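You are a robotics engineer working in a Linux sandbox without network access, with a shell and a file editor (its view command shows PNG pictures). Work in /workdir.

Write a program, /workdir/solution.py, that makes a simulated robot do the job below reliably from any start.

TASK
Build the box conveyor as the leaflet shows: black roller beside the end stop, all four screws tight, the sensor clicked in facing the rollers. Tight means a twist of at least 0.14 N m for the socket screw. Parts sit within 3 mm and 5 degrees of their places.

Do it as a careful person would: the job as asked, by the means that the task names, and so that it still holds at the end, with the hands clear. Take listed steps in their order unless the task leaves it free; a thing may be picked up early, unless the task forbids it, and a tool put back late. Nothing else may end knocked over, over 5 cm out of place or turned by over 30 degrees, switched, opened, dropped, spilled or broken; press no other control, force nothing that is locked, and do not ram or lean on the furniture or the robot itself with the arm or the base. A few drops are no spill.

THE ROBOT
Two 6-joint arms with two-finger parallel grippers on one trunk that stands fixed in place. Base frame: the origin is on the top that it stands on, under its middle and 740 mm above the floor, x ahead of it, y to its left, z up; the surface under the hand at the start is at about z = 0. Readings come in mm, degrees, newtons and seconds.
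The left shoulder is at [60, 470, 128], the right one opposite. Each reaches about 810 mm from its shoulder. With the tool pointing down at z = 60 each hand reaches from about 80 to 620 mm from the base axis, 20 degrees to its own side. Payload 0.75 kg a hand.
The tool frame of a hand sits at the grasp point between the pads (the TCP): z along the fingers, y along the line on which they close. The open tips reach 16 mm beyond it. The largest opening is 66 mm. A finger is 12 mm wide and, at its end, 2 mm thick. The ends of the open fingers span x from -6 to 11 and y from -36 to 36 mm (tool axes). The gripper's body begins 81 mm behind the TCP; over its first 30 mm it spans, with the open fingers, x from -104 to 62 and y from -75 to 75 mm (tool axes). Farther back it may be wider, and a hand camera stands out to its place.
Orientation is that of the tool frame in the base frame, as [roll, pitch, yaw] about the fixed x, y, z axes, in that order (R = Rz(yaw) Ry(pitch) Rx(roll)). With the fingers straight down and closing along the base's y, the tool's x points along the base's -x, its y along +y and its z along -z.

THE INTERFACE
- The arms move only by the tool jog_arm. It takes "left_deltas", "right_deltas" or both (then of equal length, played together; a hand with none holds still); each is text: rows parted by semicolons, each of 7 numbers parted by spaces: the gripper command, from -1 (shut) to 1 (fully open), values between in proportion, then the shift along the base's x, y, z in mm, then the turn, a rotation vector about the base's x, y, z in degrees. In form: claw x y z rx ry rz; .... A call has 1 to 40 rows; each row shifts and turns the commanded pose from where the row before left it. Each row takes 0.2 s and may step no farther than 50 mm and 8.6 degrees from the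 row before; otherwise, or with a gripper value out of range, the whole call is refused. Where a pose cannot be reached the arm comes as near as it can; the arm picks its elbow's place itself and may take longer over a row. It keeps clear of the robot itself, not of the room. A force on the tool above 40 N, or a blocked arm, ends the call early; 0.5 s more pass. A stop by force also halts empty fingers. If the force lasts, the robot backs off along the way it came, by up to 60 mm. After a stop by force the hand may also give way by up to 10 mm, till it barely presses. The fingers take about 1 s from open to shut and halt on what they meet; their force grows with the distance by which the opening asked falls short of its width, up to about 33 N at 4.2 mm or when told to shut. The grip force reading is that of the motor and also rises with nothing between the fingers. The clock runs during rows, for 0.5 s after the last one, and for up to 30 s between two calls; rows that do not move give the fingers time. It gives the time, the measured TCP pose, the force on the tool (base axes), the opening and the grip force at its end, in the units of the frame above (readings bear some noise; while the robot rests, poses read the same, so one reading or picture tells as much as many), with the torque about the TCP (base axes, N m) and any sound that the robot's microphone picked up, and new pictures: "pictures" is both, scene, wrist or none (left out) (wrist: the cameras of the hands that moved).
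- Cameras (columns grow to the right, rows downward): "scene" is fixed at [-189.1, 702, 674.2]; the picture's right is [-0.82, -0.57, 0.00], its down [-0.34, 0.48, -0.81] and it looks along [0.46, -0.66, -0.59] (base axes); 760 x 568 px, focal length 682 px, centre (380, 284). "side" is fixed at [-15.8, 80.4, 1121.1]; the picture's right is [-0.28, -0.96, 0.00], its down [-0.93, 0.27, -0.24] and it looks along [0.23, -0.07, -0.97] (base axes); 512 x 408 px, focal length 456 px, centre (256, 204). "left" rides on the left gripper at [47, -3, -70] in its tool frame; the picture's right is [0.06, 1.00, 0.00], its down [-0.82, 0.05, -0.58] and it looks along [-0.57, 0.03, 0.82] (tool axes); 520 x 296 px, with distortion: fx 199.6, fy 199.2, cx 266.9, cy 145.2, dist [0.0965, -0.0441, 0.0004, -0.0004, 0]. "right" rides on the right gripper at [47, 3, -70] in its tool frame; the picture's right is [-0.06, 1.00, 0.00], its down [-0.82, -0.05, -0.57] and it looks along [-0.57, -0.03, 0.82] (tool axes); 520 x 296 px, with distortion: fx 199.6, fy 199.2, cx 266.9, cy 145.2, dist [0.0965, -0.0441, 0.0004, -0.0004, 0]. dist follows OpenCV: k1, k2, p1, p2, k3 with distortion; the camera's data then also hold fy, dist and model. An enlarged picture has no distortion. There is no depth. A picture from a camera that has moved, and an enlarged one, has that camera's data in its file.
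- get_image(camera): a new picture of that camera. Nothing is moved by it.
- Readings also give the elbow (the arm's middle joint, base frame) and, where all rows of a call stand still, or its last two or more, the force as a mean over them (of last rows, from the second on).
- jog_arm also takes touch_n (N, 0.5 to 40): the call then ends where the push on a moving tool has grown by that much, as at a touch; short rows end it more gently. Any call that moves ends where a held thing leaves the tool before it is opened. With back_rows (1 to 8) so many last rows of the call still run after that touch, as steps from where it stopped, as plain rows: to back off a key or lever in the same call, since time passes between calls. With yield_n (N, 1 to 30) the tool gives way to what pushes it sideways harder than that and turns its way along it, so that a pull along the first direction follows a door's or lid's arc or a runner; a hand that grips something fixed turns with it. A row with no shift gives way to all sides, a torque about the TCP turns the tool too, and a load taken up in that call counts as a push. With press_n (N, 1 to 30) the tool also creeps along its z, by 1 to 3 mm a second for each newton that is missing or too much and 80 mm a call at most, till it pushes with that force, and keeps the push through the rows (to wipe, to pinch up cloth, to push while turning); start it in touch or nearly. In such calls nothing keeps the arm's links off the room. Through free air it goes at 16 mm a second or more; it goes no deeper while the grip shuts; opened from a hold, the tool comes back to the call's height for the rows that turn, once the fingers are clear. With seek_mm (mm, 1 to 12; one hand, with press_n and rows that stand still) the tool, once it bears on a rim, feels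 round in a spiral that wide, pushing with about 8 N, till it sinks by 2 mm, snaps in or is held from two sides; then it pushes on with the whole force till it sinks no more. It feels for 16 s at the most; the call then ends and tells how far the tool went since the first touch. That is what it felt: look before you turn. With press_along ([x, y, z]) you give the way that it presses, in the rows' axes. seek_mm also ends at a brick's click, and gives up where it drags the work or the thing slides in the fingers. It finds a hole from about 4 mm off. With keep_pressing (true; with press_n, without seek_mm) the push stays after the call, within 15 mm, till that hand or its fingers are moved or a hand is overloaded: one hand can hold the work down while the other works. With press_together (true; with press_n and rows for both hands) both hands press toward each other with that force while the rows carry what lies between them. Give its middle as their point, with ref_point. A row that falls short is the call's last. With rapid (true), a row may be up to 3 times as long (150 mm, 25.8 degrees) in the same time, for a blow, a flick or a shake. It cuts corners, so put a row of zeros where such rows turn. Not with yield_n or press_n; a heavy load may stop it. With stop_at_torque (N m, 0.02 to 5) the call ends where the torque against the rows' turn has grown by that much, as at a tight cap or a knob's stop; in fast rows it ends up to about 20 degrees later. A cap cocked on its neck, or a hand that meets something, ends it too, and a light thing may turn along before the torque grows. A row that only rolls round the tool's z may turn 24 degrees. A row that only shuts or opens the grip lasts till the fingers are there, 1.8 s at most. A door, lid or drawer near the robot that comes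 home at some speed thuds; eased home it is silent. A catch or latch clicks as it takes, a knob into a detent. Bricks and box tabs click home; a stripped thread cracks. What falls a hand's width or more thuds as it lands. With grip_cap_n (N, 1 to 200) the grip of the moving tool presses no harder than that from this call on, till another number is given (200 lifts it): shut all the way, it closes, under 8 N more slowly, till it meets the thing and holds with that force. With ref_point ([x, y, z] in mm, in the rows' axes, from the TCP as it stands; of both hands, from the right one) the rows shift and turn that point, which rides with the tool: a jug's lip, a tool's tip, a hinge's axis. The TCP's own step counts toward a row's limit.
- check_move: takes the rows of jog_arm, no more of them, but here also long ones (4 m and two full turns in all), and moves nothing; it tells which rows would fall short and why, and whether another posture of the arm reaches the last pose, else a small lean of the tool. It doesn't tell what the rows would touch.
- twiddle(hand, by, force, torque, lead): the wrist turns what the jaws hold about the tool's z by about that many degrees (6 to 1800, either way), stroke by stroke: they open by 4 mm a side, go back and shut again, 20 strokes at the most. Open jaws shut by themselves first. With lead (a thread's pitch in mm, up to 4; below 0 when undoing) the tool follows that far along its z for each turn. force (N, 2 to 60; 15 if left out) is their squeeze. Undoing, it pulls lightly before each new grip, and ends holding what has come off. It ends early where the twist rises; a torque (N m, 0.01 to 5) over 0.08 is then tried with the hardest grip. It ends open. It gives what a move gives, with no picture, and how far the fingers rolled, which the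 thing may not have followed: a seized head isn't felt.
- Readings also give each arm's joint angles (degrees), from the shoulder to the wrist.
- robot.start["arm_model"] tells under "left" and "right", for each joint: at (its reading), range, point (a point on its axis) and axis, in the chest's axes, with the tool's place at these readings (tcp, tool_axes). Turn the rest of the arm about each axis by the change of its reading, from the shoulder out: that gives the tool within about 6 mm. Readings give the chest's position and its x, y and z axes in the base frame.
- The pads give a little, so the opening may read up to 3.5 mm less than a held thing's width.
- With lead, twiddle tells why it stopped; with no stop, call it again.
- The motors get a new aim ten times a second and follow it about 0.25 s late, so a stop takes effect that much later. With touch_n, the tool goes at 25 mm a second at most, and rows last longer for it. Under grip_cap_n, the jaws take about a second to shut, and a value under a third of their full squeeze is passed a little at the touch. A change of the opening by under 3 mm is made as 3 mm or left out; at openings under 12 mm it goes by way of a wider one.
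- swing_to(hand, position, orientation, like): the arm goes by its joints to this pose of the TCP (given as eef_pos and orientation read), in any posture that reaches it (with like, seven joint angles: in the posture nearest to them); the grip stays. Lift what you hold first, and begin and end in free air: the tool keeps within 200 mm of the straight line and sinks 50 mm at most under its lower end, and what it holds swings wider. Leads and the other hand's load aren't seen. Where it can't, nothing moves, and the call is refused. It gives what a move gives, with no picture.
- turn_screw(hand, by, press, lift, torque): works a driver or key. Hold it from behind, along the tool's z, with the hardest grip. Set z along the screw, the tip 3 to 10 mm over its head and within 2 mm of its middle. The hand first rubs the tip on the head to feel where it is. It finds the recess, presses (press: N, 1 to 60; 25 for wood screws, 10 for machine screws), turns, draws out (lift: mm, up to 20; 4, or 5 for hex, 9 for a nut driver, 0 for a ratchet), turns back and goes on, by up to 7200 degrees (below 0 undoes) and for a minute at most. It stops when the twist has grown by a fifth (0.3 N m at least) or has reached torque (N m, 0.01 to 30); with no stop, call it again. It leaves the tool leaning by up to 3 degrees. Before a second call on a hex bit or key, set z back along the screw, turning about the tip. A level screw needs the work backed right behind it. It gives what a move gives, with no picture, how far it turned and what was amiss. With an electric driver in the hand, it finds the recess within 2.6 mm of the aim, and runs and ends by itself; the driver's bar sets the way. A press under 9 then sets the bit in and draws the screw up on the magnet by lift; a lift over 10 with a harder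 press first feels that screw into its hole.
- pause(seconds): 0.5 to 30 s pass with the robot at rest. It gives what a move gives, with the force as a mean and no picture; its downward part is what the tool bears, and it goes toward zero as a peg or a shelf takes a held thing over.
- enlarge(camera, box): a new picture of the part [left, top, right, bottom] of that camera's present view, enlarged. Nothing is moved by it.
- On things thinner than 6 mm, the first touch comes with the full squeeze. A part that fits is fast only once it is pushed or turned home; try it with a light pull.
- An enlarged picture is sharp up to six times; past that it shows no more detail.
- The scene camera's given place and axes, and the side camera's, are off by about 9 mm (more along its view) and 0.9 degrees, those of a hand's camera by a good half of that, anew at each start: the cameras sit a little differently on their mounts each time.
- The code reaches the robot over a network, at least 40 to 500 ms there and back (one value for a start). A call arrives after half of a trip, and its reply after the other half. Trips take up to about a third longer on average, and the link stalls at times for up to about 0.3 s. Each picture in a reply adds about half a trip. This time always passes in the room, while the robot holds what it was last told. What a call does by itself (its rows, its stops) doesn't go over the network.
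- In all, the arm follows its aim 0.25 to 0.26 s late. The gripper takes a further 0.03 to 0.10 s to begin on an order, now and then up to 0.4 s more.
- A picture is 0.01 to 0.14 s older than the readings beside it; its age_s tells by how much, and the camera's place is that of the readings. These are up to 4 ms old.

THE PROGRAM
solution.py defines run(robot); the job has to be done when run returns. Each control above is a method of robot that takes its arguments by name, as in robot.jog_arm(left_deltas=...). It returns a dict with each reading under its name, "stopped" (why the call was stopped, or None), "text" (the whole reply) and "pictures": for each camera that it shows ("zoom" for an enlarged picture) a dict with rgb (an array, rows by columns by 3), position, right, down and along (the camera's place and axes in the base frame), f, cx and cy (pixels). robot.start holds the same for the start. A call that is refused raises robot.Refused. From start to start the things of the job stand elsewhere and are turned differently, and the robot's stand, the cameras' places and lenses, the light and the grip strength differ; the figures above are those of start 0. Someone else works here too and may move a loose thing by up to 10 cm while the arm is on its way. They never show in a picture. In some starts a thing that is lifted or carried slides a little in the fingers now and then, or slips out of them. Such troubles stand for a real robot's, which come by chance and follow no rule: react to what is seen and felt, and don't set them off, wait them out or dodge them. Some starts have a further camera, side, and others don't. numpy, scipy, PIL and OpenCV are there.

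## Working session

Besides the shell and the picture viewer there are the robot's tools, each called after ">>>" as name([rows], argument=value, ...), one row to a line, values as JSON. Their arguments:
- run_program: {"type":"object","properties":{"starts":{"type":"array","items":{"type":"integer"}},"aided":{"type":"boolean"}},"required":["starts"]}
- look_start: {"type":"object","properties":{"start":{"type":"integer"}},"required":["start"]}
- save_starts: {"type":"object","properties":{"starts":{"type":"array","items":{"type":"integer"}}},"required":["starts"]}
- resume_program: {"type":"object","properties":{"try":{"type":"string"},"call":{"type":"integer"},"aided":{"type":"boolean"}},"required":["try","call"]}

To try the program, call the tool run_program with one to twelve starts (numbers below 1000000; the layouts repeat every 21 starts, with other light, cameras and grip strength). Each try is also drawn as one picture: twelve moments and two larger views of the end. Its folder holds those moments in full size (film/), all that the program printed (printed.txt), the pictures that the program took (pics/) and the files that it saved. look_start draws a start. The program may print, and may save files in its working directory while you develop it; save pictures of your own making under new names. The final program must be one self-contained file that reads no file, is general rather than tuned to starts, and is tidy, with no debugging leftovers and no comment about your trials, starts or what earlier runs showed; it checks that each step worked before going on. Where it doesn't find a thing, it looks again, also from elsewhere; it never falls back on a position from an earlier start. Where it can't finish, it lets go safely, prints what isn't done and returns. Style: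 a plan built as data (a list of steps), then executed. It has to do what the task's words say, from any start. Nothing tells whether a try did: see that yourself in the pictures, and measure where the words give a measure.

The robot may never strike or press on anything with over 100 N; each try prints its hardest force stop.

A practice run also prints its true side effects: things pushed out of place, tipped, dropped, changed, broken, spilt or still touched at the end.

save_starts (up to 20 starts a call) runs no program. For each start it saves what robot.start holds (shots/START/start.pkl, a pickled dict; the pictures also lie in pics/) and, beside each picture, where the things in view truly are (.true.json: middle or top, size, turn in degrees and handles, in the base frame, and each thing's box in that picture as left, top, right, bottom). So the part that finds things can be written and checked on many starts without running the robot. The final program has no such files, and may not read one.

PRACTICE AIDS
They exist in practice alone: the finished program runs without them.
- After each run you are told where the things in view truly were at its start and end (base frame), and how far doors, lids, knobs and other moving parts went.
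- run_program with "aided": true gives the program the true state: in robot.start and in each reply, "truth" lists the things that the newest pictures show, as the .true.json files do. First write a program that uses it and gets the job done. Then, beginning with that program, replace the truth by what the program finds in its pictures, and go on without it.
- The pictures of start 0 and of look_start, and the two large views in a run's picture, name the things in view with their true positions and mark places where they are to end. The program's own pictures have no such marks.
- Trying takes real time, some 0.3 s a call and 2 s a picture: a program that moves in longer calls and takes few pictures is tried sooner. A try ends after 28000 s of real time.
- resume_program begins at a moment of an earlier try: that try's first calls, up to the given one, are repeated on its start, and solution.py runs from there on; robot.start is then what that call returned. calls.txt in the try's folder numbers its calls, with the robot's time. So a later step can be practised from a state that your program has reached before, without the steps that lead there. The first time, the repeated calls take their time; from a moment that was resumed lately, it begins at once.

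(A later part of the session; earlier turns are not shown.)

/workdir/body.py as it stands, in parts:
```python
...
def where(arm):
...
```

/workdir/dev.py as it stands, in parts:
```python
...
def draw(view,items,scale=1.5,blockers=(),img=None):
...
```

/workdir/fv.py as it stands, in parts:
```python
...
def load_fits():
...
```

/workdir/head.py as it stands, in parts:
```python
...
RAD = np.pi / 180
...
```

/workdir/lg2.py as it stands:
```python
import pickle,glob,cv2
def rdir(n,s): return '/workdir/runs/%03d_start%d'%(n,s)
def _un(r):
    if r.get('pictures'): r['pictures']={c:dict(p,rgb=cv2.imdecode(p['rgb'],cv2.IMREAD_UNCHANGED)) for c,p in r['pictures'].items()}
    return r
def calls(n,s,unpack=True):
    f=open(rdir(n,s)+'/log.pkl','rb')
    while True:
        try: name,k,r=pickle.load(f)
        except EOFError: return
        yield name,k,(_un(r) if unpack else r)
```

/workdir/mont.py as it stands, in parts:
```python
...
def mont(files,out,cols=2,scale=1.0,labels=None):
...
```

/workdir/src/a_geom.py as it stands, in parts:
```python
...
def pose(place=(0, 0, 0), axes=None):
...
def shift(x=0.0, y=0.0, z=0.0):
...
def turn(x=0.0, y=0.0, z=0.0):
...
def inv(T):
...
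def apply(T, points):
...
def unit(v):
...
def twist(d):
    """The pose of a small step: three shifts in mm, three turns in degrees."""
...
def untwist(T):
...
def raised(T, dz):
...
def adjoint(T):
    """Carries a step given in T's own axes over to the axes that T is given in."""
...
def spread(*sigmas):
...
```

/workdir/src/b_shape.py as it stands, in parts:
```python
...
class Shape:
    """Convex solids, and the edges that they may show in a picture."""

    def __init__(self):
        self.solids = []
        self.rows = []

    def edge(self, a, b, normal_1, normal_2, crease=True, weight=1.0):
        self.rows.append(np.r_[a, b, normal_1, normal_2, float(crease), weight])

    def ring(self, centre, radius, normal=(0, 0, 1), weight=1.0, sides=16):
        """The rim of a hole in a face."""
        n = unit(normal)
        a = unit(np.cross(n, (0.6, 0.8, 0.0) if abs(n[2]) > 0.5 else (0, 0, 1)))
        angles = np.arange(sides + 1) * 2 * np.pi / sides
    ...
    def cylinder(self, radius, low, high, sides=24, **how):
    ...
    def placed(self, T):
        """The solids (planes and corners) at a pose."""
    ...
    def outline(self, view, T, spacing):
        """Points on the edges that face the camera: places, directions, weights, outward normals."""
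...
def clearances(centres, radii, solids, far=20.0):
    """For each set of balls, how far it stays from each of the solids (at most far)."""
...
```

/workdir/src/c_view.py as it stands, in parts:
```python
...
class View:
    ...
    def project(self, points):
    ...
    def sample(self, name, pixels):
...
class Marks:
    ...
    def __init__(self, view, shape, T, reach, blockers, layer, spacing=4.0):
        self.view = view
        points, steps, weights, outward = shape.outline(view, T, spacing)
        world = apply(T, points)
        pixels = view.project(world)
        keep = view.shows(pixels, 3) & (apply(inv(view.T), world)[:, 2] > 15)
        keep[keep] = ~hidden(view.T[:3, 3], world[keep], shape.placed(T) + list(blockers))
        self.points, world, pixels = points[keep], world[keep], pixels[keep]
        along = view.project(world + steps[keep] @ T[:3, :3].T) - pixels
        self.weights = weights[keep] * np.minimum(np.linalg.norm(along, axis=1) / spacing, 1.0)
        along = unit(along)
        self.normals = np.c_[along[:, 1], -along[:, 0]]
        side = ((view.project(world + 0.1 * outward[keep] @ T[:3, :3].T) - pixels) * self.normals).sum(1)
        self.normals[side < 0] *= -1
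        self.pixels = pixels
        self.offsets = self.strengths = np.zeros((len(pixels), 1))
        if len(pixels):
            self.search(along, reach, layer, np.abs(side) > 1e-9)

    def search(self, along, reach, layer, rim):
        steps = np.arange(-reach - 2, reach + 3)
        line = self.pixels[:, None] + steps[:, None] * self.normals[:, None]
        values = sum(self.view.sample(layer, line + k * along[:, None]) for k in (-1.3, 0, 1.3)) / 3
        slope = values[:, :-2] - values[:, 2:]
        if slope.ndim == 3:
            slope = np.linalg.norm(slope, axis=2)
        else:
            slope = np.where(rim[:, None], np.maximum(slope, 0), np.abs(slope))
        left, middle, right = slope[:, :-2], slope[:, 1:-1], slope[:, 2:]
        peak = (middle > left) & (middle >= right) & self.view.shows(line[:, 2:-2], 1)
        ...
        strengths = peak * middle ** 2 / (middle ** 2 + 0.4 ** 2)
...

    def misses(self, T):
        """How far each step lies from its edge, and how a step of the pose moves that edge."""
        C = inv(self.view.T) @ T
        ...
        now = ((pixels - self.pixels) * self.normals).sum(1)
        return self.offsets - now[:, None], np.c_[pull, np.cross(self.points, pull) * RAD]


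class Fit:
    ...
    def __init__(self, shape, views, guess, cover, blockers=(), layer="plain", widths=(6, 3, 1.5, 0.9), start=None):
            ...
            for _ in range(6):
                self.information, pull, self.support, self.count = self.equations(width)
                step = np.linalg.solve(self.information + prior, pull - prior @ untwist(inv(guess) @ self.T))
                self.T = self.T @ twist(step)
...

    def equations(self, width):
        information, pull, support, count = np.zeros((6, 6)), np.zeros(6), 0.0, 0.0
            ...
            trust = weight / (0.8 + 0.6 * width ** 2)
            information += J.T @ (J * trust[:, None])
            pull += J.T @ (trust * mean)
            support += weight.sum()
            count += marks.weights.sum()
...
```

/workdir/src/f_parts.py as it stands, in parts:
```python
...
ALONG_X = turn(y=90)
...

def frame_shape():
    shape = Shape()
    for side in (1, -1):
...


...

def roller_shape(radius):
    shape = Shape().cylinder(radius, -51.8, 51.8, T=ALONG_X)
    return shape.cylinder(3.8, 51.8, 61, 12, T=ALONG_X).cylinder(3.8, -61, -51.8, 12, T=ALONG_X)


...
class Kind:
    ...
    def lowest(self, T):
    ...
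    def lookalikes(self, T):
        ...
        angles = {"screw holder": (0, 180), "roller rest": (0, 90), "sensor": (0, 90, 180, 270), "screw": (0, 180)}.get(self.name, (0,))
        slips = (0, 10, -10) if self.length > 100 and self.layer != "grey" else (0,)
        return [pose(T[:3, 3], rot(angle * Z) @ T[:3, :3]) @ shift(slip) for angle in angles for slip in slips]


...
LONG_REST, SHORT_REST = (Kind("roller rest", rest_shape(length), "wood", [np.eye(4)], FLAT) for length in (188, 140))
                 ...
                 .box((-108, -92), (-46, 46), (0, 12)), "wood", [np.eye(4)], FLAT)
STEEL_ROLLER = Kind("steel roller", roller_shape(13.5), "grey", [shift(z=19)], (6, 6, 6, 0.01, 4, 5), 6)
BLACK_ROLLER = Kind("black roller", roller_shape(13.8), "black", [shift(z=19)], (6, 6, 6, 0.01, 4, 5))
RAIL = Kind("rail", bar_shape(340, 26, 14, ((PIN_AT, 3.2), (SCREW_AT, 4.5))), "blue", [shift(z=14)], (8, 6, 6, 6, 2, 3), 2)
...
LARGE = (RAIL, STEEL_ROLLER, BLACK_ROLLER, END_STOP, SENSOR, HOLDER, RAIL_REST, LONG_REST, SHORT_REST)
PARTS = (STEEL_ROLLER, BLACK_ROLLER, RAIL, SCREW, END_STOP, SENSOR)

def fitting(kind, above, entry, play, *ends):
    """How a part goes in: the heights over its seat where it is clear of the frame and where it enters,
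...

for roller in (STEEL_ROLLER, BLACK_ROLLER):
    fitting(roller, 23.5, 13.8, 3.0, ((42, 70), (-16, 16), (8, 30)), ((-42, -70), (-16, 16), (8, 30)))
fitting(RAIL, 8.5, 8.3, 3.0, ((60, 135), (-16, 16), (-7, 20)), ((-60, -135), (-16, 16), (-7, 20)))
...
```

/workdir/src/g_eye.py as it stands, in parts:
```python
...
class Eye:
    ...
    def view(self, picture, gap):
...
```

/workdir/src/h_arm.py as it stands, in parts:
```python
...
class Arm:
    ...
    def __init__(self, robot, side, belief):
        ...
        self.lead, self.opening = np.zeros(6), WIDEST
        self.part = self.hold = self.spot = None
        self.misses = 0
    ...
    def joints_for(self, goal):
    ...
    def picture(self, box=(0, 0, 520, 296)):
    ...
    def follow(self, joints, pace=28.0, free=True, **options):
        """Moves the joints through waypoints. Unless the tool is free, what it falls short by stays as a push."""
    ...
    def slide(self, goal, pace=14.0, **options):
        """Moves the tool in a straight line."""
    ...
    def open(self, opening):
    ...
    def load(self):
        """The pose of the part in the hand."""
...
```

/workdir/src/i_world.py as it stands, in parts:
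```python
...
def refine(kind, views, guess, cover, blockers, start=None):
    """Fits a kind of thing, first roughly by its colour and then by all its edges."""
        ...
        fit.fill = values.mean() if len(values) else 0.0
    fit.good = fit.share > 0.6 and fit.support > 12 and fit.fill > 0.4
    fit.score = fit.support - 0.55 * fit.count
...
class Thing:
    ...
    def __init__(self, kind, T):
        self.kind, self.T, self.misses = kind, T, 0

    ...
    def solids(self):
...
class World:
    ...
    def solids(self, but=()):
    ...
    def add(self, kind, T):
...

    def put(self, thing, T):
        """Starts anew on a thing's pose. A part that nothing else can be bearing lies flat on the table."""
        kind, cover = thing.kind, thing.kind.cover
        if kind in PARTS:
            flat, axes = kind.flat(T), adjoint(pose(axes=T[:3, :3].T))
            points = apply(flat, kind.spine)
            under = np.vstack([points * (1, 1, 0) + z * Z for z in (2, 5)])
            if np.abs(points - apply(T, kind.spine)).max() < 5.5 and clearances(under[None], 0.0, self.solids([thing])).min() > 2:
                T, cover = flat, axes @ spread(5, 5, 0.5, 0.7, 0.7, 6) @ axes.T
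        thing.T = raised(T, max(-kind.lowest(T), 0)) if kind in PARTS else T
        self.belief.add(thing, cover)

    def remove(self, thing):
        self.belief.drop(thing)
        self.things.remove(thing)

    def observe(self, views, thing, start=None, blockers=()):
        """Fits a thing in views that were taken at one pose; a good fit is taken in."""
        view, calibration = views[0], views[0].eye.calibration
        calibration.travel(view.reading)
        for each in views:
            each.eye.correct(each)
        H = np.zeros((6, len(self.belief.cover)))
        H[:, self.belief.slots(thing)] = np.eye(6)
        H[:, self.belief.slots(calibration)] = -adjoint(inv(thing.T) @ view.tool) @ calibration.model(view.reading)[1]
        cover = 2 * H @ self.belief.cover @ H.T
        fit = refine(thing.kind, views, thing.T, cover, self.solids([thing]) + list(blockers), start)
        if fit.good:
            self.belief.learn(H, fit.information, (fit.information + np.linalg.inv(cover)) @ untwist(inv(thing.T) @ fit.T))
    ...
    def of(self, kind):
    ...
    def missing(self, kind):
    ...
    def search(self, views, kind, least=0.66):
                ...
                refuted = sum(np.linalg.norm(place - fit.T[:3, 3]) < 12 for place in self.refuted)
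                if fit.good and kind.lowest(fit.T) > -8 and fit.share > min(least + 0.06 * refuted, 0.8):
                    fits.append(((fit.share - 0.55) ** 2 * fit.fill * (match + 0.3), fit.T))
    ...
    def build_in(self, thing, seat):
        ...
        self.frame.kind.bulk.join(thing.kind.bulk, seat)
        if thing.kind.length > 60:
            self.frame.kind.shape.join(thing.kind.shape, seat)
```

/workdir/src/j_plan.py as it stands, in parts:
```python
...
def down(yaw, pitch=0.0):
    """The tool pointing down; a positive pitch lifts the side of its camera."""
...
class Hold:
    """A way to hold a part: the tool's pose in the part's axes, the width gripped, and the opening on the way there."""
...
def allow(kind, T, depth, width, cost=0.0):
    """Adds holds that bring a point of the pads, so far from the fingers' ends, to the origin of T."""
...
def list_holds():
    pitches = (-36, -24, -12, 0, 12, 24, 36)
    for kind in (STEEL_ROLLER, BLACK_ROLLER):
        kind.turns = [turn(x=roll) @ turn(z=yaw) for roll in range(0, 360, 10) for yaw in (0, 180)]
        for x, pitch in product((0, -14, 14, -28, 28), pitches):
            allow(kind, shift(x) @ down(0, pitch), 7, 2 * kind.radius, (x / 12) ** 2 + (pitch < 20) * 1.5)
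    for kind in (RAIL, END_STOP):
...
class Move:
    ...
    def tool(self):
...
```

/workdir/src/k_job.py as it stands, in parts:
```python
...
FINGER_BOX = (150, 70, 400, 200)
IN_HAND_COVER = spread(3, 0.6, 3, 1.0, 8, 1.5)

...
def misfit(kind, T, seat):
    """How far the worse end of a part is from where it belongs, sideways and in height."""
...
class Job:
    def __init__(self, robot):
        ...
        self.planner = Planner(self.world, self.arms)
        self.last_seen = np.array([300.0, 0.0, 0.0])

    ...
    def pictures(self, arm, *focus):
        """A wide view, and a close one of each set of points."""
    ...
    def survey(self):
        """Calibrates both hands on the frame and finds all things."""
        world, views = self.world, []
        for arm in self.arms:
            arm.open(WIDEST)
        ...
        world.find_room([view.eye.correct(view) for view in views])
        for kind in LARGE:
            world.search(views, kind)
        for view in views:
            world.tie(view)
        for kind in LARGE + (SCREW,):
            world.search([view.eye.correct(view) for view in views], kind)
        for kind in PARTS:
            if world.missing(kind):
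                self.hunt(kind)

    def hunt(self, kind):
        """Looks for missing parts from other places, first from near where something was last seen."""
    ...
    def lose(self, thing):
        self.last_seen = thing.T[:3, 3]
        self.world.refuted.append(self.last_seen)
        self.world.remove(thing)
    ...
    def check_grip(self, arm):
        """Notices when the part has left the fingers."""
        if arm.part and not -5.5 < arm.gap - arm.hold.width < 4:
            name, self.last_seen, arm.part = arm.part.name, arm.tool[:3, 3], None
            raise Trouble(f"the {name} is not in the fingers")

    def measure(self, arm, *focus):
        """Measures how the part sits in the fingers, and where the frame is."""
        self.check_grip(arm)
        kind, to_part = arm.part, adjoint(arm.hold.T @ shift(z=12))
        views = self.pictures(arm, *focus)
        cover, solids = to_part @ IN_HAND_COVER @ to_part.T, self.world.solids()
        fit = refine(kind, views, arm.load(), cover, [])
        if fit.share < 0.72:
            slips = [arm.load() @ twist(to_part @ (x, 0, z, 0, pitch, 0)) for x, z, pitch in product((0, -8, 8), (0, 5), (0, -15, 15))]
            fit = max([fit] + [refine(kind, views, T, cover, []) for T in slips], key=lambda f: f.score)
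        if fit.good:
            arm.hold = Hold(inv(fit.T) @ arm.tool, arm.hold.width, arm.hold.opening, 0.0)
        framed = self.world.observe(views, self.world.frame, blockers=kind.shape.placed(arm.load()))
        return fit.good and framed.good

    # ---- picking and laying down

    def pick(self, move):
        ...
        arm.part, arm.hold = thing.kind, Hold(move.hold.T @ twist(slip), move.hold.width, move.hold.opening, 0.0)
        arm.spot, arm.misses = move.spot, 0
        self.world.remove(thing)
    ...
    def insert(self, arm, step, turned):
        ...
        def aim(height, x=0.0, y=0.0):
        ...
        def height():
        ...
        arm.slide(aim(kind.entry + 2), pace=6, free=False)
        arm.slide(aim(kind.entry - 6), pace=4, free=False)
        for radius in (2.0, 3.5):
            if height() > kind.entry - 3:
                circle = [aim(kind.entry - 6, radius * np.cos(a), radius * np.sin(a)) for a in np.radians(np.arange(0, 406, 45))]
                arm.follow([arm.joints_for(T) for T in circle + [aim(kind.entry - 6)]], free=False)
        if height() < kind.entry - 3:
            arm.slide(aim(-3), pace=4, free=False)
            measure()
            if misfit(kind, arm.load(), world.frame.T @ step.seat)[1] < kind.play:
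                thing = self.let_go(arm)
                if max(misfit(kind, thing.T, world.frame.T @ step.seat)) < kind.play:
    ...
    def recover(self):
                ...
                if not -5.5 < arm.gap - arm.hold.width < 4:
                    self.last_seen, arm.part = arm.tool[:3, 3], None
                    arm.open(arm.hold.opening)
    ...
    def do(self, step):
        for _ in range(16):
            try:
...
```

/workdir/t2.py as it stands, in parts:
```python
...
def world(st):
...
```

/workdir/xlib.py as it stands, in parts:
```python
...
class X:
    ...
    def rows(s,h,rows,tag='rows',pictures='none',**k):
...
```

```bash
cd /workdir && python3 rp.py 15 5 51 100 292 304 308 317 370 382 395 404 2>&1 | tail -1 | cut -c1-1500
```

```text
[(0, 51, 'ste', 0.49), (1, 100, 'ste', 0.65), (2, 100, 'ste', 0.65), (3, 292, 'ste', 0.7), (4, 292, 'ste', 0.77), (5, 304, 'ste', 0.74), (6, 304, 'fra', 0.49), (7, 308, 'ste', 0.77), (8, 308, 'fra', 0.65), (9, 317, 'ste', 0.71), (10, 317, 'ste', 0.71), (11, 317, 'ste', 0.72), (12, 317, 'ste', 0.71), (13, 317, 'ste', 0.72), (14, 317, 'ste', 0.71), (15, 317, 'ste', 0.71), (16, 317, 'ste', 0.72), (17, 317, 'ste', 0.72), (18, 317, 'ste', 0.72), (19, 317, 'ste', 0.72), (20, 317, 'ste', 0.72), (21, 317, 'ste', 0.71), (22, 317, 'ste', 0.71), (23, 317, 'ste', 0.72), (24, 317, 'ste', 0.71), (25, 317, 'ste', 0.72), (26, 317, 'ste', 0.71), (27, 317, 'ste', 0.72), (28, 317, 'fra', 0.8), (29, 370, 'fra', 0.79), (30, 370, 'ste', 0.76), (31, 370, 'ste', 0.77), (32, 382, 'fra', 0.85), (33, 382, 'ste', 0.79), (34, 382, 'ste', 0.81), (35, 395, 'ste', 0.68), (36, 395, 'ste', 0.68), (37, 395, 'ste', 0.68), (38, 395, 'ste', 0.68), (39, 395, 'ste', 0.68), (40, 395, 'ste', 0.68), (41, 395, 'ste', 0.67), (42, 395, 'ste', 0.63), (43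, 395, 'ste', 0.62), (44, 395, 'ste', 0.63), (45, 395, 'ste', 0.63), (46, 395, 'ste', 0.63), (47, 395, 'ste', 0.63), (48, 395, 'ste', 0.68), (49, 395, 'ste', 0.68), (50, 395, 'ste', 0.68), (51, 395, 'ste', 0.68), (52, 395, 'ste', 0.68), (53, 395, 'ste', 0.68), (54, 395, 'fra', 0.81), (55, 404, 'ste', 0.73), (56, 404, 'fra', 0.8)]
```

```bash
cd /workdir && cat > t.py <<'E'
from fv import *
F=load_fits()
ims=[]
for i in (31,34):
    o=F[i]; fr=F[i-2]
    S=fr['T']@shift(100,0,40)@turn(z=90)
    print(untwist(inv(S)@o['T']), [ (v.f,v.rgb.shape) for v in o['views']])
    v=o['views'][-1]
    img=np.clip(v.rgb[...,::-1]*1.3,0,255).astype(np.uint8)
    ims+= [cv2.resize(img,None,fx=1.6,fy=1.6,interpolation=cv2.INTER_CUBIC), draw(v,[(o['shape'],S),(o['shape'],o['T'])],1.6,(),img)]
mont(ims,'v/a.png',2,1,['']*4)
E
python3 t.py
```

```text
[  0.81   1.02   4.36   0.71  18.79 178.84] [(192.0, (295, 520, 3)), (273.7, (295, 520, 3))]
[  1.71   0.2    3.25   1.54  18.83 178.94] [(192.0, (295, 520, 3)), (249.3, (295, 520, 3))]
```

View /workdir/v/a.png

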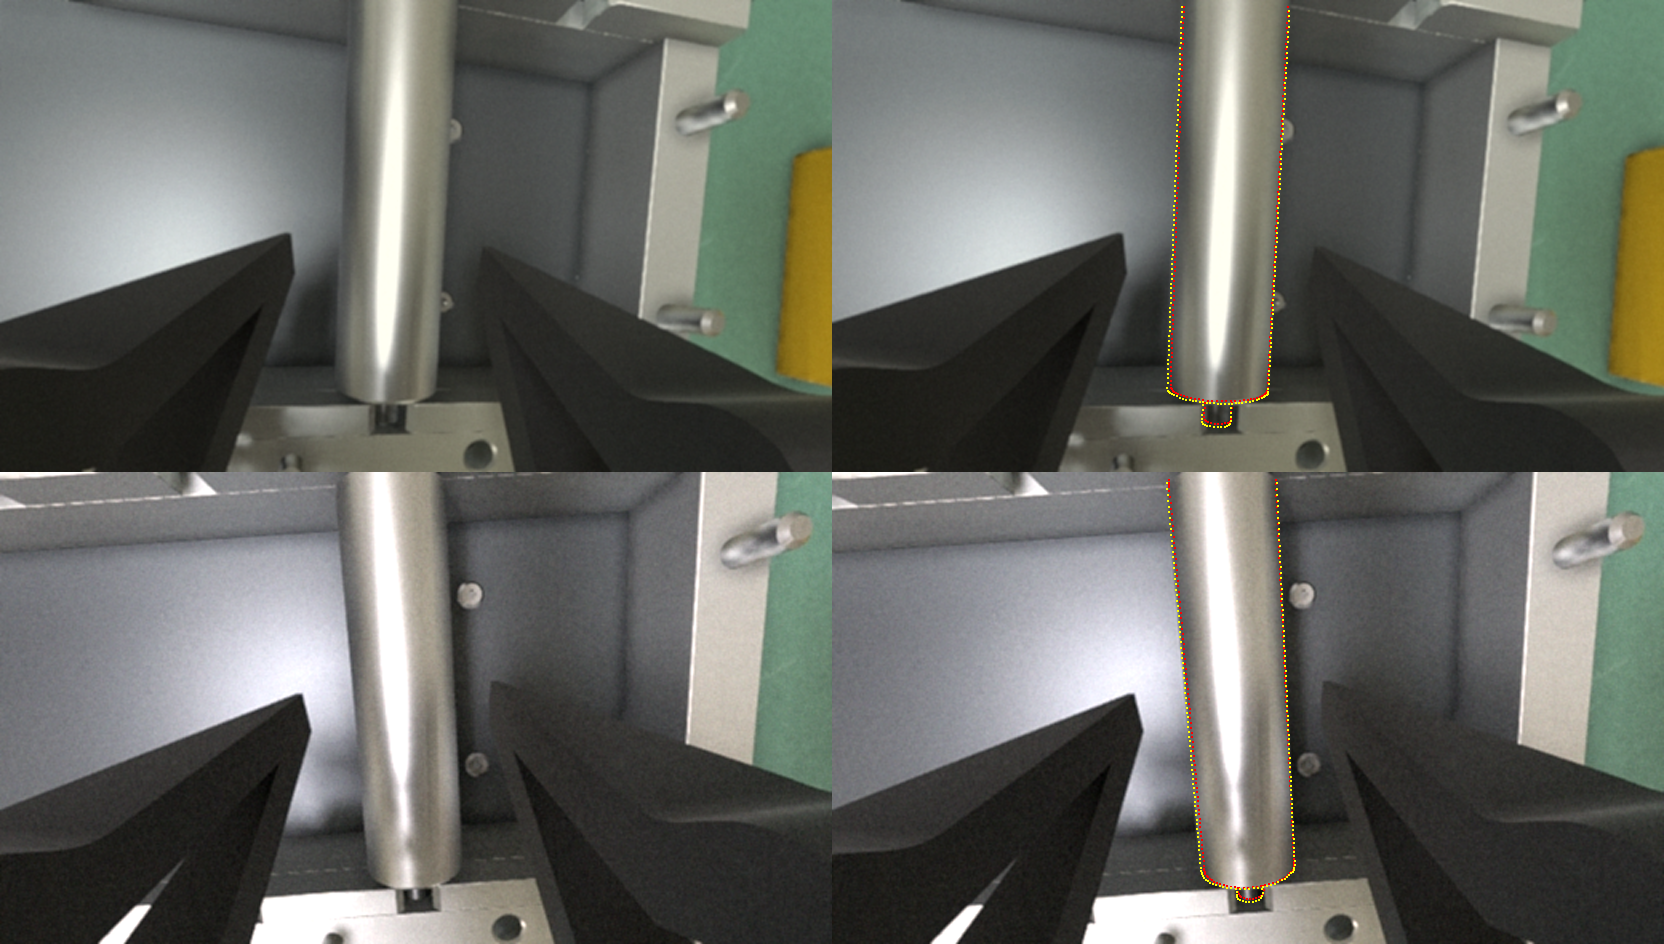

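```bash
cd /workdir && cat > t.py <<'E'
from fv import *
F=load_fits()
ims=[]
sh=roller_shape(14)
for i in (0,2,4,7):
    o=F[i]
    v=o['views'][-1] if i!=7 else o['views'][0]
    img=np.clip(v.rgb[...,::-1]*1.3,0,255).astype(np.uint8)
    ims+= [draw(v,[(sh,o['guess']),(sh,o['T'])],1.6,(),img)]
    print(o['guess'][:3,3],o['T'][:3,3])
mont(ims,'v/a.png',2,1,['']*4)
E
python3 t.py
```

```text
[365.63 493.3   13.5 ] [371.21 488.76  -4.04]
[243.06 274.52  14.29] [242.88 274.54  14.49]
[428.94 293.76  22.11] [430.3  293.24  21.31]
[ 300.31 -115.43   67.9 ] [ 300.85 -115.33   68.28]
```

View /workdir/v/a.png

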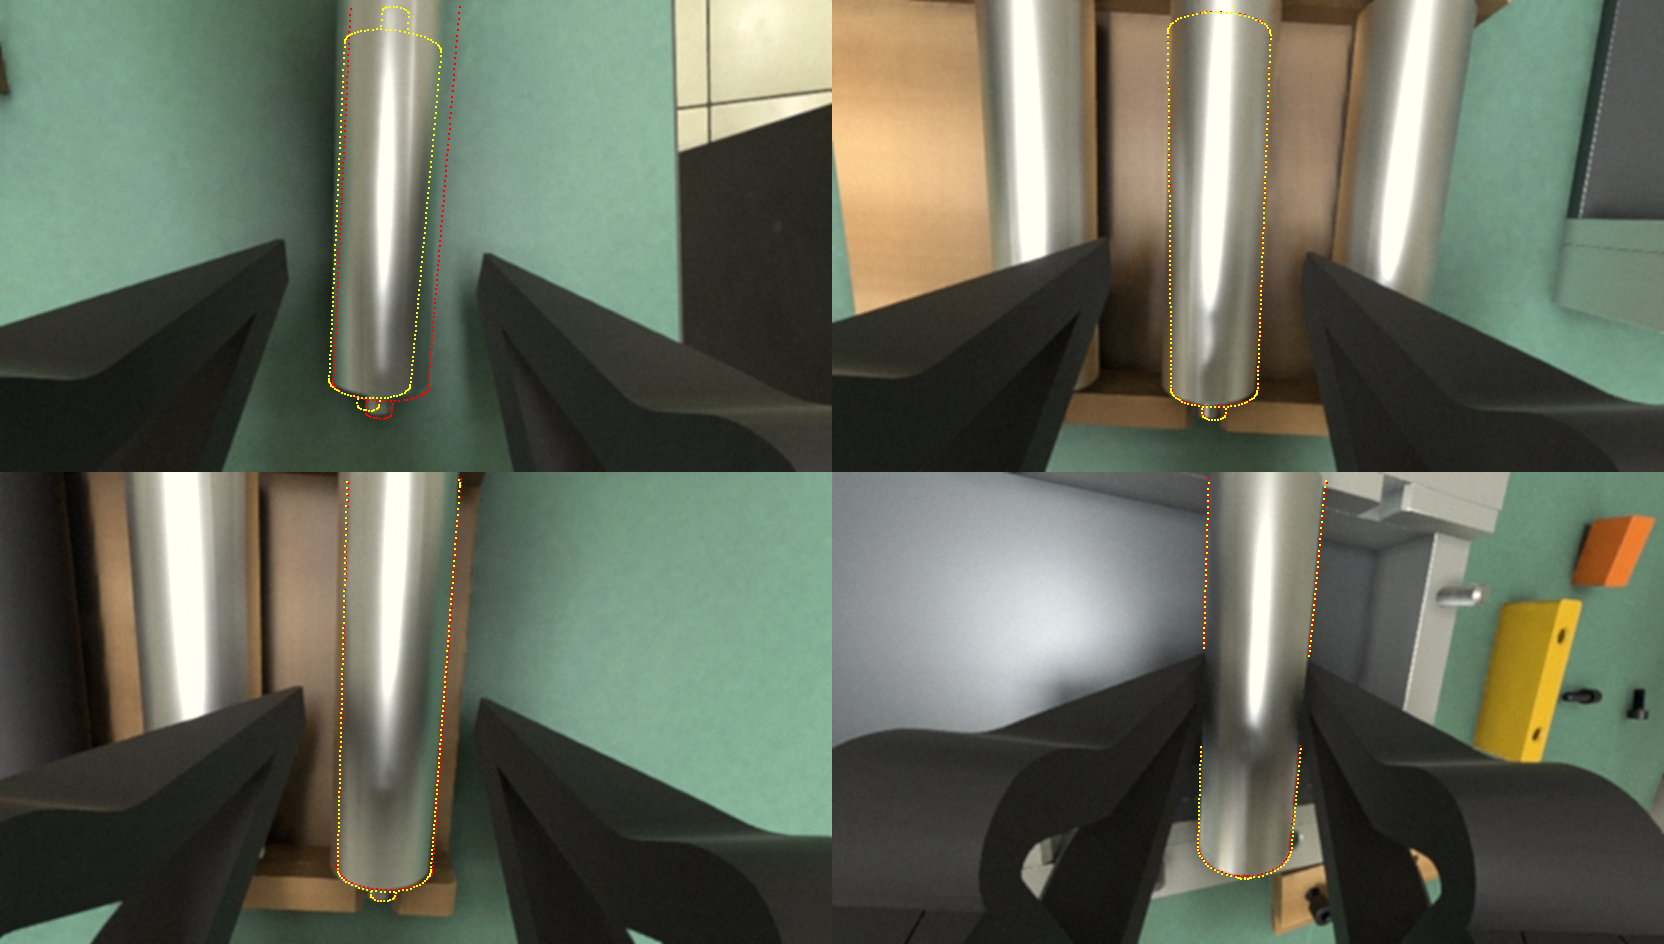

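```bash
cd /workdir && cat plot.py | head -20; cat > t.py <<'E'
from fv import *
F=load_fits()
sh=roller_shape(14)
tiles=[]
for i,T in ((0,shift(367,495,14)@turn(z=81)),(2,shift(250,277,22)@turn(z=-93)),(4,None),(7,None),(31,None),(34,None)):
    o=F[i]; T=o['T'] if T is None else T
    for v in o['views'][:1]+o['views'][-1:]:
        # unwrap: rows along the axis, columns across
        eye=apply(inv(T),v.T[:3,3]); n=unit(np.cross(X,eye*(0,1,1)))
        xs=np.arange(-66,66,.5); ys=np.arange(-22,22,.25)
        P=apply(T,xs[:,None,None]*X+ys[None,:,None]*n)
        px=v.project(P); val=v.sample('plain',px)
        rgb=cv2.remap(v.rgb,px[...,0].astype('f'),px[...,1].astype('f'),cv2.INTER_LINEAR)
        sm=cv2.blur(val,(1,15))
        sl=sm[:,6:]-sm[:,2:-4] ; sl=sm[:,4:]-sm[:,:-4]
        hp=sl-cv2.GaussianBlur(sl,(0,0),sigmaX=5,sigmaY=0.01)
        g=lambda a,k:np.dstack([np.clip(np.linalg.norm(a,axis=2)*k,0,255)]*3)
        tiles.append(np.hstack([rgb[...,::-1]*1.3,g(sl,400),g(hp,900)]).clip(0,255).astype(np.uint8))
mont(tiles[1::2],'v/a.png',3,1,['']*12)
E
python3 t.py
```

```text
import cv2,numpy as np
def plot(series,w=600,h=200,title=''):
    im=np.full((h,w,3),255,np.uint8); a=np.concatenate([np.ravel(s) for s in series]); lo,hi=np.nanmin(a),np.nanmax(a)+1e-9
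    for k,s in enumerate(series):
        p=np.c_[np.linspace(5,w-5,len(s)),h-5-(np.array(s)-lo)/(hi-lo)*(h-10)].astype(np.int32); c=[(200,0,0),(0,0,220),(0,150,0),(0,140,255)][k%4]
        cv2.polylines(im,[p],False,c,1,cv2.LINE_AA)
        for q in p: cv2.circle(im,tuple(int(v) for v in q),1,c,-1)
    cv2.putText(im,'%s [%.2f, %.2f]'%(title,lo,hi),(30,12),0,.45,(0,0,0)); return im
```

View /workdir/v/a.png

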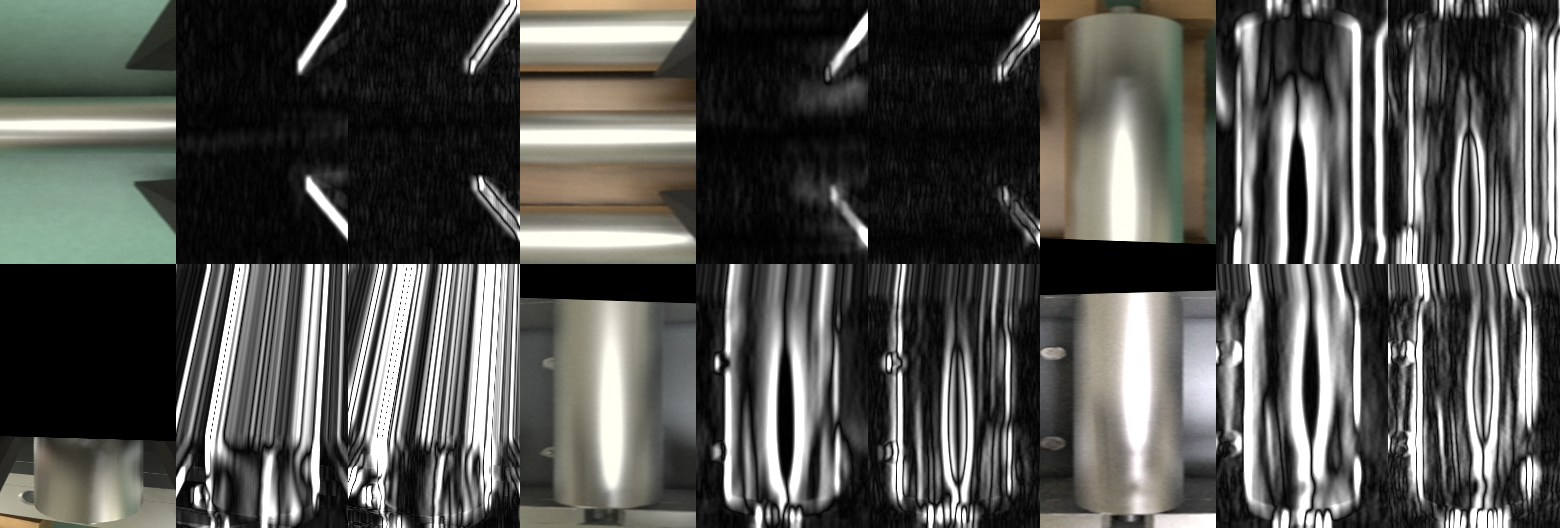

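```bash
cd /workdir && sed -i 's/turn(z=81)/turn(z=171)/; s/turn(z=-93)/turn(z=-3)/; s/,(4,None),(7,None),(31,None),(34,None))/)/; s/tiles\[1::2\]/tiles/; s/,3,1,\[/,2,1.5,[/' t.py && python3 t.py
```

```text
(no output)
```

View /workdir/v/a.png

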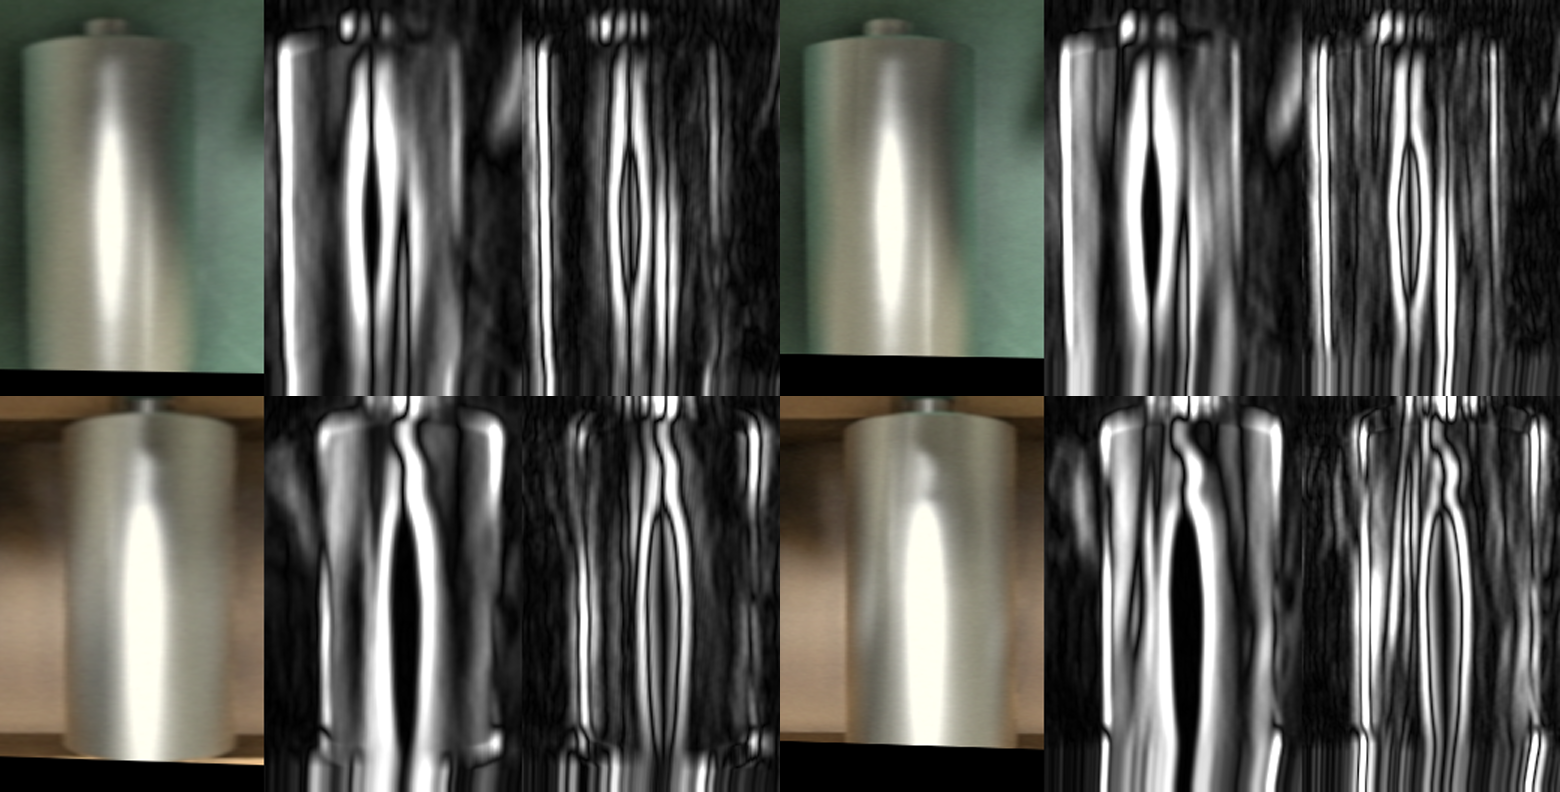

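```bash
cd /workdir && python3 tr.py $(seq 0 19) | grep -v rest | awk '/^---/{L=$2;next} {gsub(/[\[\],]/,""); n=NF; key=$1" "$2" z="$(n-2)" tilt="$n; c[key]++; l[key]=l[key]" "L} END{for(k in c) print k, c[k], (c[k]<9?l[k]:"")}' | sort
```

```text
box sensor z=11.0 tilt=82 20 
brake roller z=14.0 tilt=0 2  3 10
brake roller z=14.0 tilt=157 1  18
brake roller z=20.0 tilt=0 1  7
brake roller z=22.0 tilt=0 16 
end stop z=16.0 tilt=0 20 
guide rail z=13.0 tilt=0 1  0
guide rail z=14.0 tilt=2 1  11
guide rail z=15.0 tilt=3 1  3
guide rail z=16.0 tilt=0 1  9
guide rail z=17.0 tilt=3 1  0
guide rail z=19.0 tilt=0 32 
guide rail z=7.0 tilt=0 3  7 12 17
hex driver z=29.0 tilt=122.0 1  15
socket screw z=10.0 tilt=107 1  6
socket screw z=10.0 tilt=108 1  4
socket screw z=11.0 tilt=112 1  14
socket screw z=11.0 tilt=81 1  13
socket screw z=18.0 tilt=0 47 
socket screw z=5.0 tilt=80 5  2 4 5 9 18
socket screw z=5.0 tilt=81 22 
steel roller z=14.0 tilt=0 16 
steel roller z=14.0 tilt=1 1  12
steel roller z=17.0 tilt=4 1  1
steel roller z=17.0 tilt=5 1  6
steel roller z=17.0 tilt=7 1  15
steel roller z=18.0 tilt=5 3  11 11 19
steel roller z=18.0 tilt=6 3  0 8 11
steel roller z=18.0 tilt=7 1  19
steel roller z=18.0 tilt=8 1  3
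steel roller z=19.0 tilt=14 1  15
steel roller z=20.0 tilt=0 2  1 16
steel roller z=22.0 tilt=0 89 
```

```bash
cd /workdir && cat > ed.py <<'E'
import re
def sub(path, old, new, count=1):
    p='/workdir/src/'+path if not path.startswith('/') else path
    s=open(p).read()
    assert s.count(old)>=1, ('missing', path, old[:70])
    assert count!=1 or s.count(old)==1, ('many', path, old[:70])
    open(p,'w').write(s.replace(old,new))
def func(path, name, new, indent=4):
    """replace a def/class block by name"""
    p='/workdir/src/'+path
    s=open(p).read(); pad=' '*indent
    m=re.search(r'^%s(def|class) %s\b.*\n((%s .*|)\n)*'%(pad,name,pad),s+'\n',re.M)
    assert m, name
    old=m.group(0).rstrip('\n')
    open(p,'w').write(s.replace(old,new.strip('\n')))
E
cat > t.py <<'E'
from ed import *
sub('b_shape.py','''    """Convex solids, and the edges that they may show in a picture."""

    def __init__(self):
        self.solids = []
        self.rows = []
''','''    """Convex solids, the edges that they may show in a picture, and by how many mm their outline may seem to swell."""

    def __init__(self, fuzz=0.12):
        self.solids, self.rows, self.fuzz = [], [], fuzz
''')
func('b_shape.py','join','''
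    def join(self, other, T, edges=True):
        """Takes in another shape at a pose."""
        self.solids += other.placed(T)
        for row in other.rows if edges else ():
            self.rows.append(np.r_[apply(T, row[:6].reshape(2, 3)).ravel(), (row[6:12].reshape(2, 3) @ T[:3, :3].T).ravel(), row[12:]])
        return self
''')
sub('c_view.py','''        self.pixels = pixels
        self.offsets = self.strengths = np.zeros((len(pixels), 1))
        if len(pixels):
            self.search(along, reach, layer, np.abs(side) > 1e-9)

    def search(self, along, reach, layer, rim):''','''        self.pixels, self.rim = pixels, np.abs(side) > 1e-9
        self.offsets = self.strengths = np.zeros((len(pixels), 1))
        if len(pixels):
            self.search(along, reach, layer)

    def search(self, along, reach, layer):''')
sub('c_view.py','np.where(rim[:, None]','np.where(self.rim[:, None]')
sub('c_view.py','''"""How far each step lies from its edge, and how a step of the pose moves that edge."""''','''"""How far each step lies from its edge, and how that edge moves with the pose and with a swelling of the outline."""''')
sub('c_view.py','''        return self.offsets - now[:, None], np.c_[pull, np.cross(self.points, pull) * RAD]''','''        swell = self.rim * self.view.f / z[:, 0]
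        return self.offsets - now[:, None], np.c_[pull, np.cross(self.points, pull) * RAD, swell, swell * np.clip(self.points[:, 0] / 50, -1, 1)]''')
sub('c_view.py','self.equations(width)\n','self.equations(width, shape.fuzz * max(width, 1))\n')
sub('c_view.py','def equations(self, width):','def equations(self, width, fuzz):')
sub('c_view.py','''            information += J.T @ (J * trust[:, None])
            pull += J.T @ (trust * mean)
''','''            A, b = J.T @ (J * trust[:, None]), J.T @ (trust * mean)
            swelling = A[:6, 6:] @ np.linalg.inv(A[6:, 6:] + np.eye(2) / fuzz ** 2)
            information += A[:6, :6] - swelling @ A[6:, :6]
            pull += b[:6] - swelling @ b[6:]
''')
sub('f_parts.py','''def roller_shape(radius):
    shape = Shape().cylinder(radius, -51.8, 51.8, T=ALONG_X)''','''def roller_shape(fuzz):
    shape = Shape(fuzz).cylinder(13.9, -51.8, 51.8, T=ALONG_X)''')
sub('f_parts.py','roller_shape(13.5), "grey", [shift(z=19)], (6, 6, 6, 0.01, 4, 5), 6)','roller_shape(0.7), "grey", [shift(z=19)], (6, 6, 3, 0.01, 3.5, 5), 6)')
sub('f_parts.py','roller_shape(13.8), "black", [shift(z=19)], (6, 6, 6, 0.01, 4, 5))','roller_shape(0.25), "black", [shift(z=19)], (6, 6, 3, 0.01, 3.5, 5))')
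sub('f_parts.py','def frame_shape():\n    shape = Shape()','def frame_shape():\n    shape = Shape(0.05)')
sub('f_parts.py','''        slips = (0, 10, -10) if self.length > 100 and self.layer != "grey" else (0,)''','''        slips = (0, 10, -10) if self.length > 100 else (0,)''')
sub('f_parts.py','PARTS = (STEEL','ROLLERS = (STEEL_ROLLER, BLACK_ROLLER)\nPARTS = (STEEL')
sub('f_parts.py','for roller in (STEEL_ROLLER, BLACK_ROLLER):\n    fitting(roller, 23.5, 13.8, 3.0,','for roller in ROLLERS:\n    fitting(roller, 24, 13.8, 5.0,')
sub('i_world.py','fit.good = fit.share > 0.6 and','fit.good = fit.share > (0.47 if kind is STEEL_ROLLER else 0.6) and')
func('i_world.py','put','''
    def put(self, thing, T):
        """Starts anew on a thing's pose; its height follows from what bears it, where that is plain."""
        kind, cover = thing.kind, thing.kind.cover
        if kind in ROLLERS:
            T = T @ turn(x=-np.degrees(np.arctan2(T[2, 1], T[2, 2])))
        if kind in PARTS:
            borne = self.borne(thing, T)
            if borne is None:
                T = raised(T, max(-kind.lowest(T), 0))
            else:
                T, axes = borne, adjoint(pose(axes=borne[:3, :3].T))
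                cover = axes @ spread(5, 5, 0.5, 0.7, 0.7, 6) @ axes.T
        thing.T = T
        self.belief.add(thing, cover)

    def borne(self, thing, T):
        """The pose near T of a part that lies flat on the table, or of a roller in the notches of its rest."""
        kind, flat = thing.kind, thing.kind.flat(T)
        points = apply(flat, kind.spine)
        for rest in self.of(LONG_REST) + self.of(SHORT_REST) if kind in ROLLERS else ():
            there = inv(rest.T) @ flat
            if abs(there[0, 3]) < rest.kind.shape.solids[0][1][:, 0].max() - 8 and abs(there[1, 3]) < 20 and abs(there[1, 0]) > 0.99:
                return shift(*apply(rest.T, there[0, 3] * X)[:2], 22) @ pose(axes=flat[:3, :3])
        under = np.vstack([points * (1, 1, 0) + z * Z for z in (2, 5)])
        near = np.abs(points - apply(T, kind.spine)).max() < (11 if kind in ROLLERS else 5.5)
        return flat if near and clearances(under[None], 0.0, self.solids([thing])).min() > 2 else None
''')
sub('i_world.py','min(least + 0.06 * refuted, 0.8)','min(least + 0.05 * max(refuted - 1, 0), 0.8)')
sub('i_world.py','''        if thing.kind.length > 60:
            self.frame.kind.shape.join(thing.kind.shape, seat)''','''        if thing.kind.length > 60:
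            self.frame.kind.shape.join(thing.kind.shape, seat, thing.kind not in ROLLERS)''')
sub('j_plan.py','''    for kind in (STEEL_ROLLER, BLACK_ROLLER):''','''    for kind in ROLLERS:''')
sub('j_plan.py','''        for x, pitch in product((0, -14, 14, -28, 28), pitches):
            allow(kind, shift(x) @ down(0, pitch), 7, 2 * kind.radius, (x / 12) ** 2 + (pitch < 20) * 1.5)''','''        for x, pitch in product((-26, -16, -6, 8, 22), pitches):
            hold = shift(x) @ down(0, pitch)
            unseen = apply(inv(hold), (-62, 0, 0))[0] - 42
            allow(kind, hold, 7, 2 * kind.radius, (x / 22) ** 2 + np.clip(unseen, 0, 4))''')
sub('k_job.py','''        for kind in LARGE:
            world.search(views, kind)
''','''        for kind in LARGE:
            world.search(views, kind)
        for thing in world.things[1:]:
            world.put(thing, thing.sighted)
''')
sub('i_world.py','self.kind, self.T, self.misses = kind, T, 0','self.kind, self.T, self.sighted, self.misses = kind, T, T, 0')
sub('k_job.py','IN_HAND_COVER = spread(3, 0.6, 3, 1.0, 8, 1.5)','IN_HAND_COVER = spread(3, 0.5, 2, 1.0, 4, 1.0)\nSLIP_COVER = spread(4, 0.6, 4, 1.5, 9, 1.5)')
func('k_job.py','measure','''
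    def measure(self, arm, *focus):
        """Measures how the part sits in the fingers, allowing for a slip, and where the frame is."""
        self.check_grip(arm)
        kind, to_part, taken = arm.part, adjoint(arm.hold.T @ shift(z=12)), arm.tool @ inv(arm.taken)
        views = self.pictures(arm, *focus)
        fit = refine(kind, views, taken, to_part @ IN_HAND_COVER @ to_part.T, [], arm.load())
        if fit.share < 0.72:
            slips = [taken @ twist(to_part @ (x, 0, z, 0, pitch, 0)) for x, z, pitch in product((0, -8, 8), (0, 5), (0, -15, 15))]
            slipped = max((refine(kind, views, T, to_part @ SLIP_COVER @ to_part.T, []) for T in slips), key=lambda f: f.score)
            if slipped.good and slipped.score > fit.score + 0.08 * fit.count:
                fit, arm.taken = slipped, inv(slipped.T) @ arm.tool
        if fit.good:
            arm.hold = Hold(inv(fit.T) @ arm.tool, arm.hold.width, arm.hold.opening, 0.0)
        return self.world.observe(views, self.world.frame, blockers=kind.shape.placed(arm.load())).good and fit.good
''')
sub('k_job.py','arm.spot, arm.misses = move.spot, 0','arm.taken, arm.spot, arm.misses = arm.hold.T, move.spot, 0')
sub('h_arm.py','self.part = self.hold = self.spot = None','self.part = self.hold = self.taken = self.spot = None')
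sub('k_job.py','''        arm.slide(aim(kind.entry - 6), pace=4, free=False)
        for radius in (2.0, 3.5):
            if height() > kind.entry - 3:
                circle = [aim(kind.entry - 6, radius * np.cos(a), radius * np.sin(a)) for a in np.radians(np.arange(0, 406, 45))]
                arm.follow([arm.joints_for(T) for T in circle + [aim(kind.entry - 6)]], free=False)
        if height() < kind.entry - 3:
            arm.slide(aim(-3), pace=4, free=False)
            measure()
            if misfit(kind, arm.load(), world.frame.T @ step.seat)[1] < kind.play:
''','''        probe, inside = kind.entry - 7, kind.entry - 4
        arm.slide(aim(probe), pace=4, free=False)
        for radius in (2.0, 3.5):
            if height() > inside:
                circle = [aim(probe, radius * np.cos(a), radius * np.sin(a)) for a in np.radians(np.arange(0, 406, 45))]
                arm.follow([arm.joints_for(T) for T in circle + [aim(probe)]], free=False)
        if height() < inside:
            arm.slide(aim(-4), pace=4, free=False)
            measure()
            if height() < kind.play:
''')
sub('k_job.py','''        if world.missing(kind):
            self.hunt(kind)
        if not world.of(kind):''','''        if world.missing(kind) and (self.lost or not world.of(kind)):
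            self.hunt(kind)
        if not world.of(kind):''')
sub('k_job.py','''        world, views = self.world, []
        for arm in sorted(''','''        world, views, self.lost = self.world, [], False
        for arm in sorted(''')
sub('k_job.py','self.last_seen = np.array([300.0, 0.0, 0.0])','self.last_seen, self.lost = np.array([300.0, 0.0, 0.0]), False')
sub('k_job.py','        self.last_seen = thing.T[:3, 3]\n','        self.last_seen, self.lost = thing.T[:3, 3], True\n')
sub('k_job.py','name, self.last_seen, arm.part = arm.part.name, arm.tool[:3, 3], None','name, self.last_seen, self.lost, arm.part = arm.part.name, arm.tool[:3, 3], True, None')
sub('k_job.py','self.last_seen, arm.part = arm.tool[:3, 3], None','self.last_seen, self.lost, arm.part = arm.tool[:3, 3], True, None')
sub('k_job.py','for _ in range(16):','for _ in range(20):')
E
python3 t.py && python3 - <<'E'
from dev import *
for h in STEEL_ROLLER.holds[::2]: print(untwist(inv(h.T))[[0,2,4]].round(), round(h.cost,1), end=' | ')
E
```

```text
[ -19.   24. -144.] 1.4 | [ -22.   20. -156.] 1.4 | [ -23.   14. -168.] 1.4 | [ -24.    9. -180.] 1.4 | [-23.   4. 168.] 1.4 | [-22.  -2. 156.] 1.4 | [-19.  -6. 144.] 1.4 | [ -11.   18. -144.] 0.5 | [ -13.   16. -156.] 0.6 | [ -14.   12. -168.] 3.5 | [ -14.    9. -180.] 4.5 | [-14.   6. 168.] 3.5 | [-13.   2. 156.] 0.6 | [-11.  -0. 144.] 0.5 | [  -3.   13. -144.] 3.4 | [  -3.   11. -156.] 4.1 | [  -4.   10. -168.] 4.1 | [  -4.    9. -180.] 4.1 | [ -4.   8. 168.] 4.1 | [ -3.   7. 156.] 4.1 | [ -3.   5. 144.] 3.4 | [   8.    4. -144.] 4.1 | [   9.    6. -156.] 4.1 | [  10.    7. -168.] 4.1 | [  10.    9. -180.] 4.1 | [ 10.  11. 168.] 4.1 | [  9.  12. 156.] 4.1 | [  8.  14. 144.] 4.1 | [  20.   -4. -144.] 5.0 | [  22.    0. -156.] 5.0 | [  24.    4. -168.] 5.0 |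 [  24.    9. -180.] 5.0 | [ 24.  14. 168.] 5.0 | [ 22.  18. 156.] 5.0 | [ 20.  22. 144.] 5.0 | 
```

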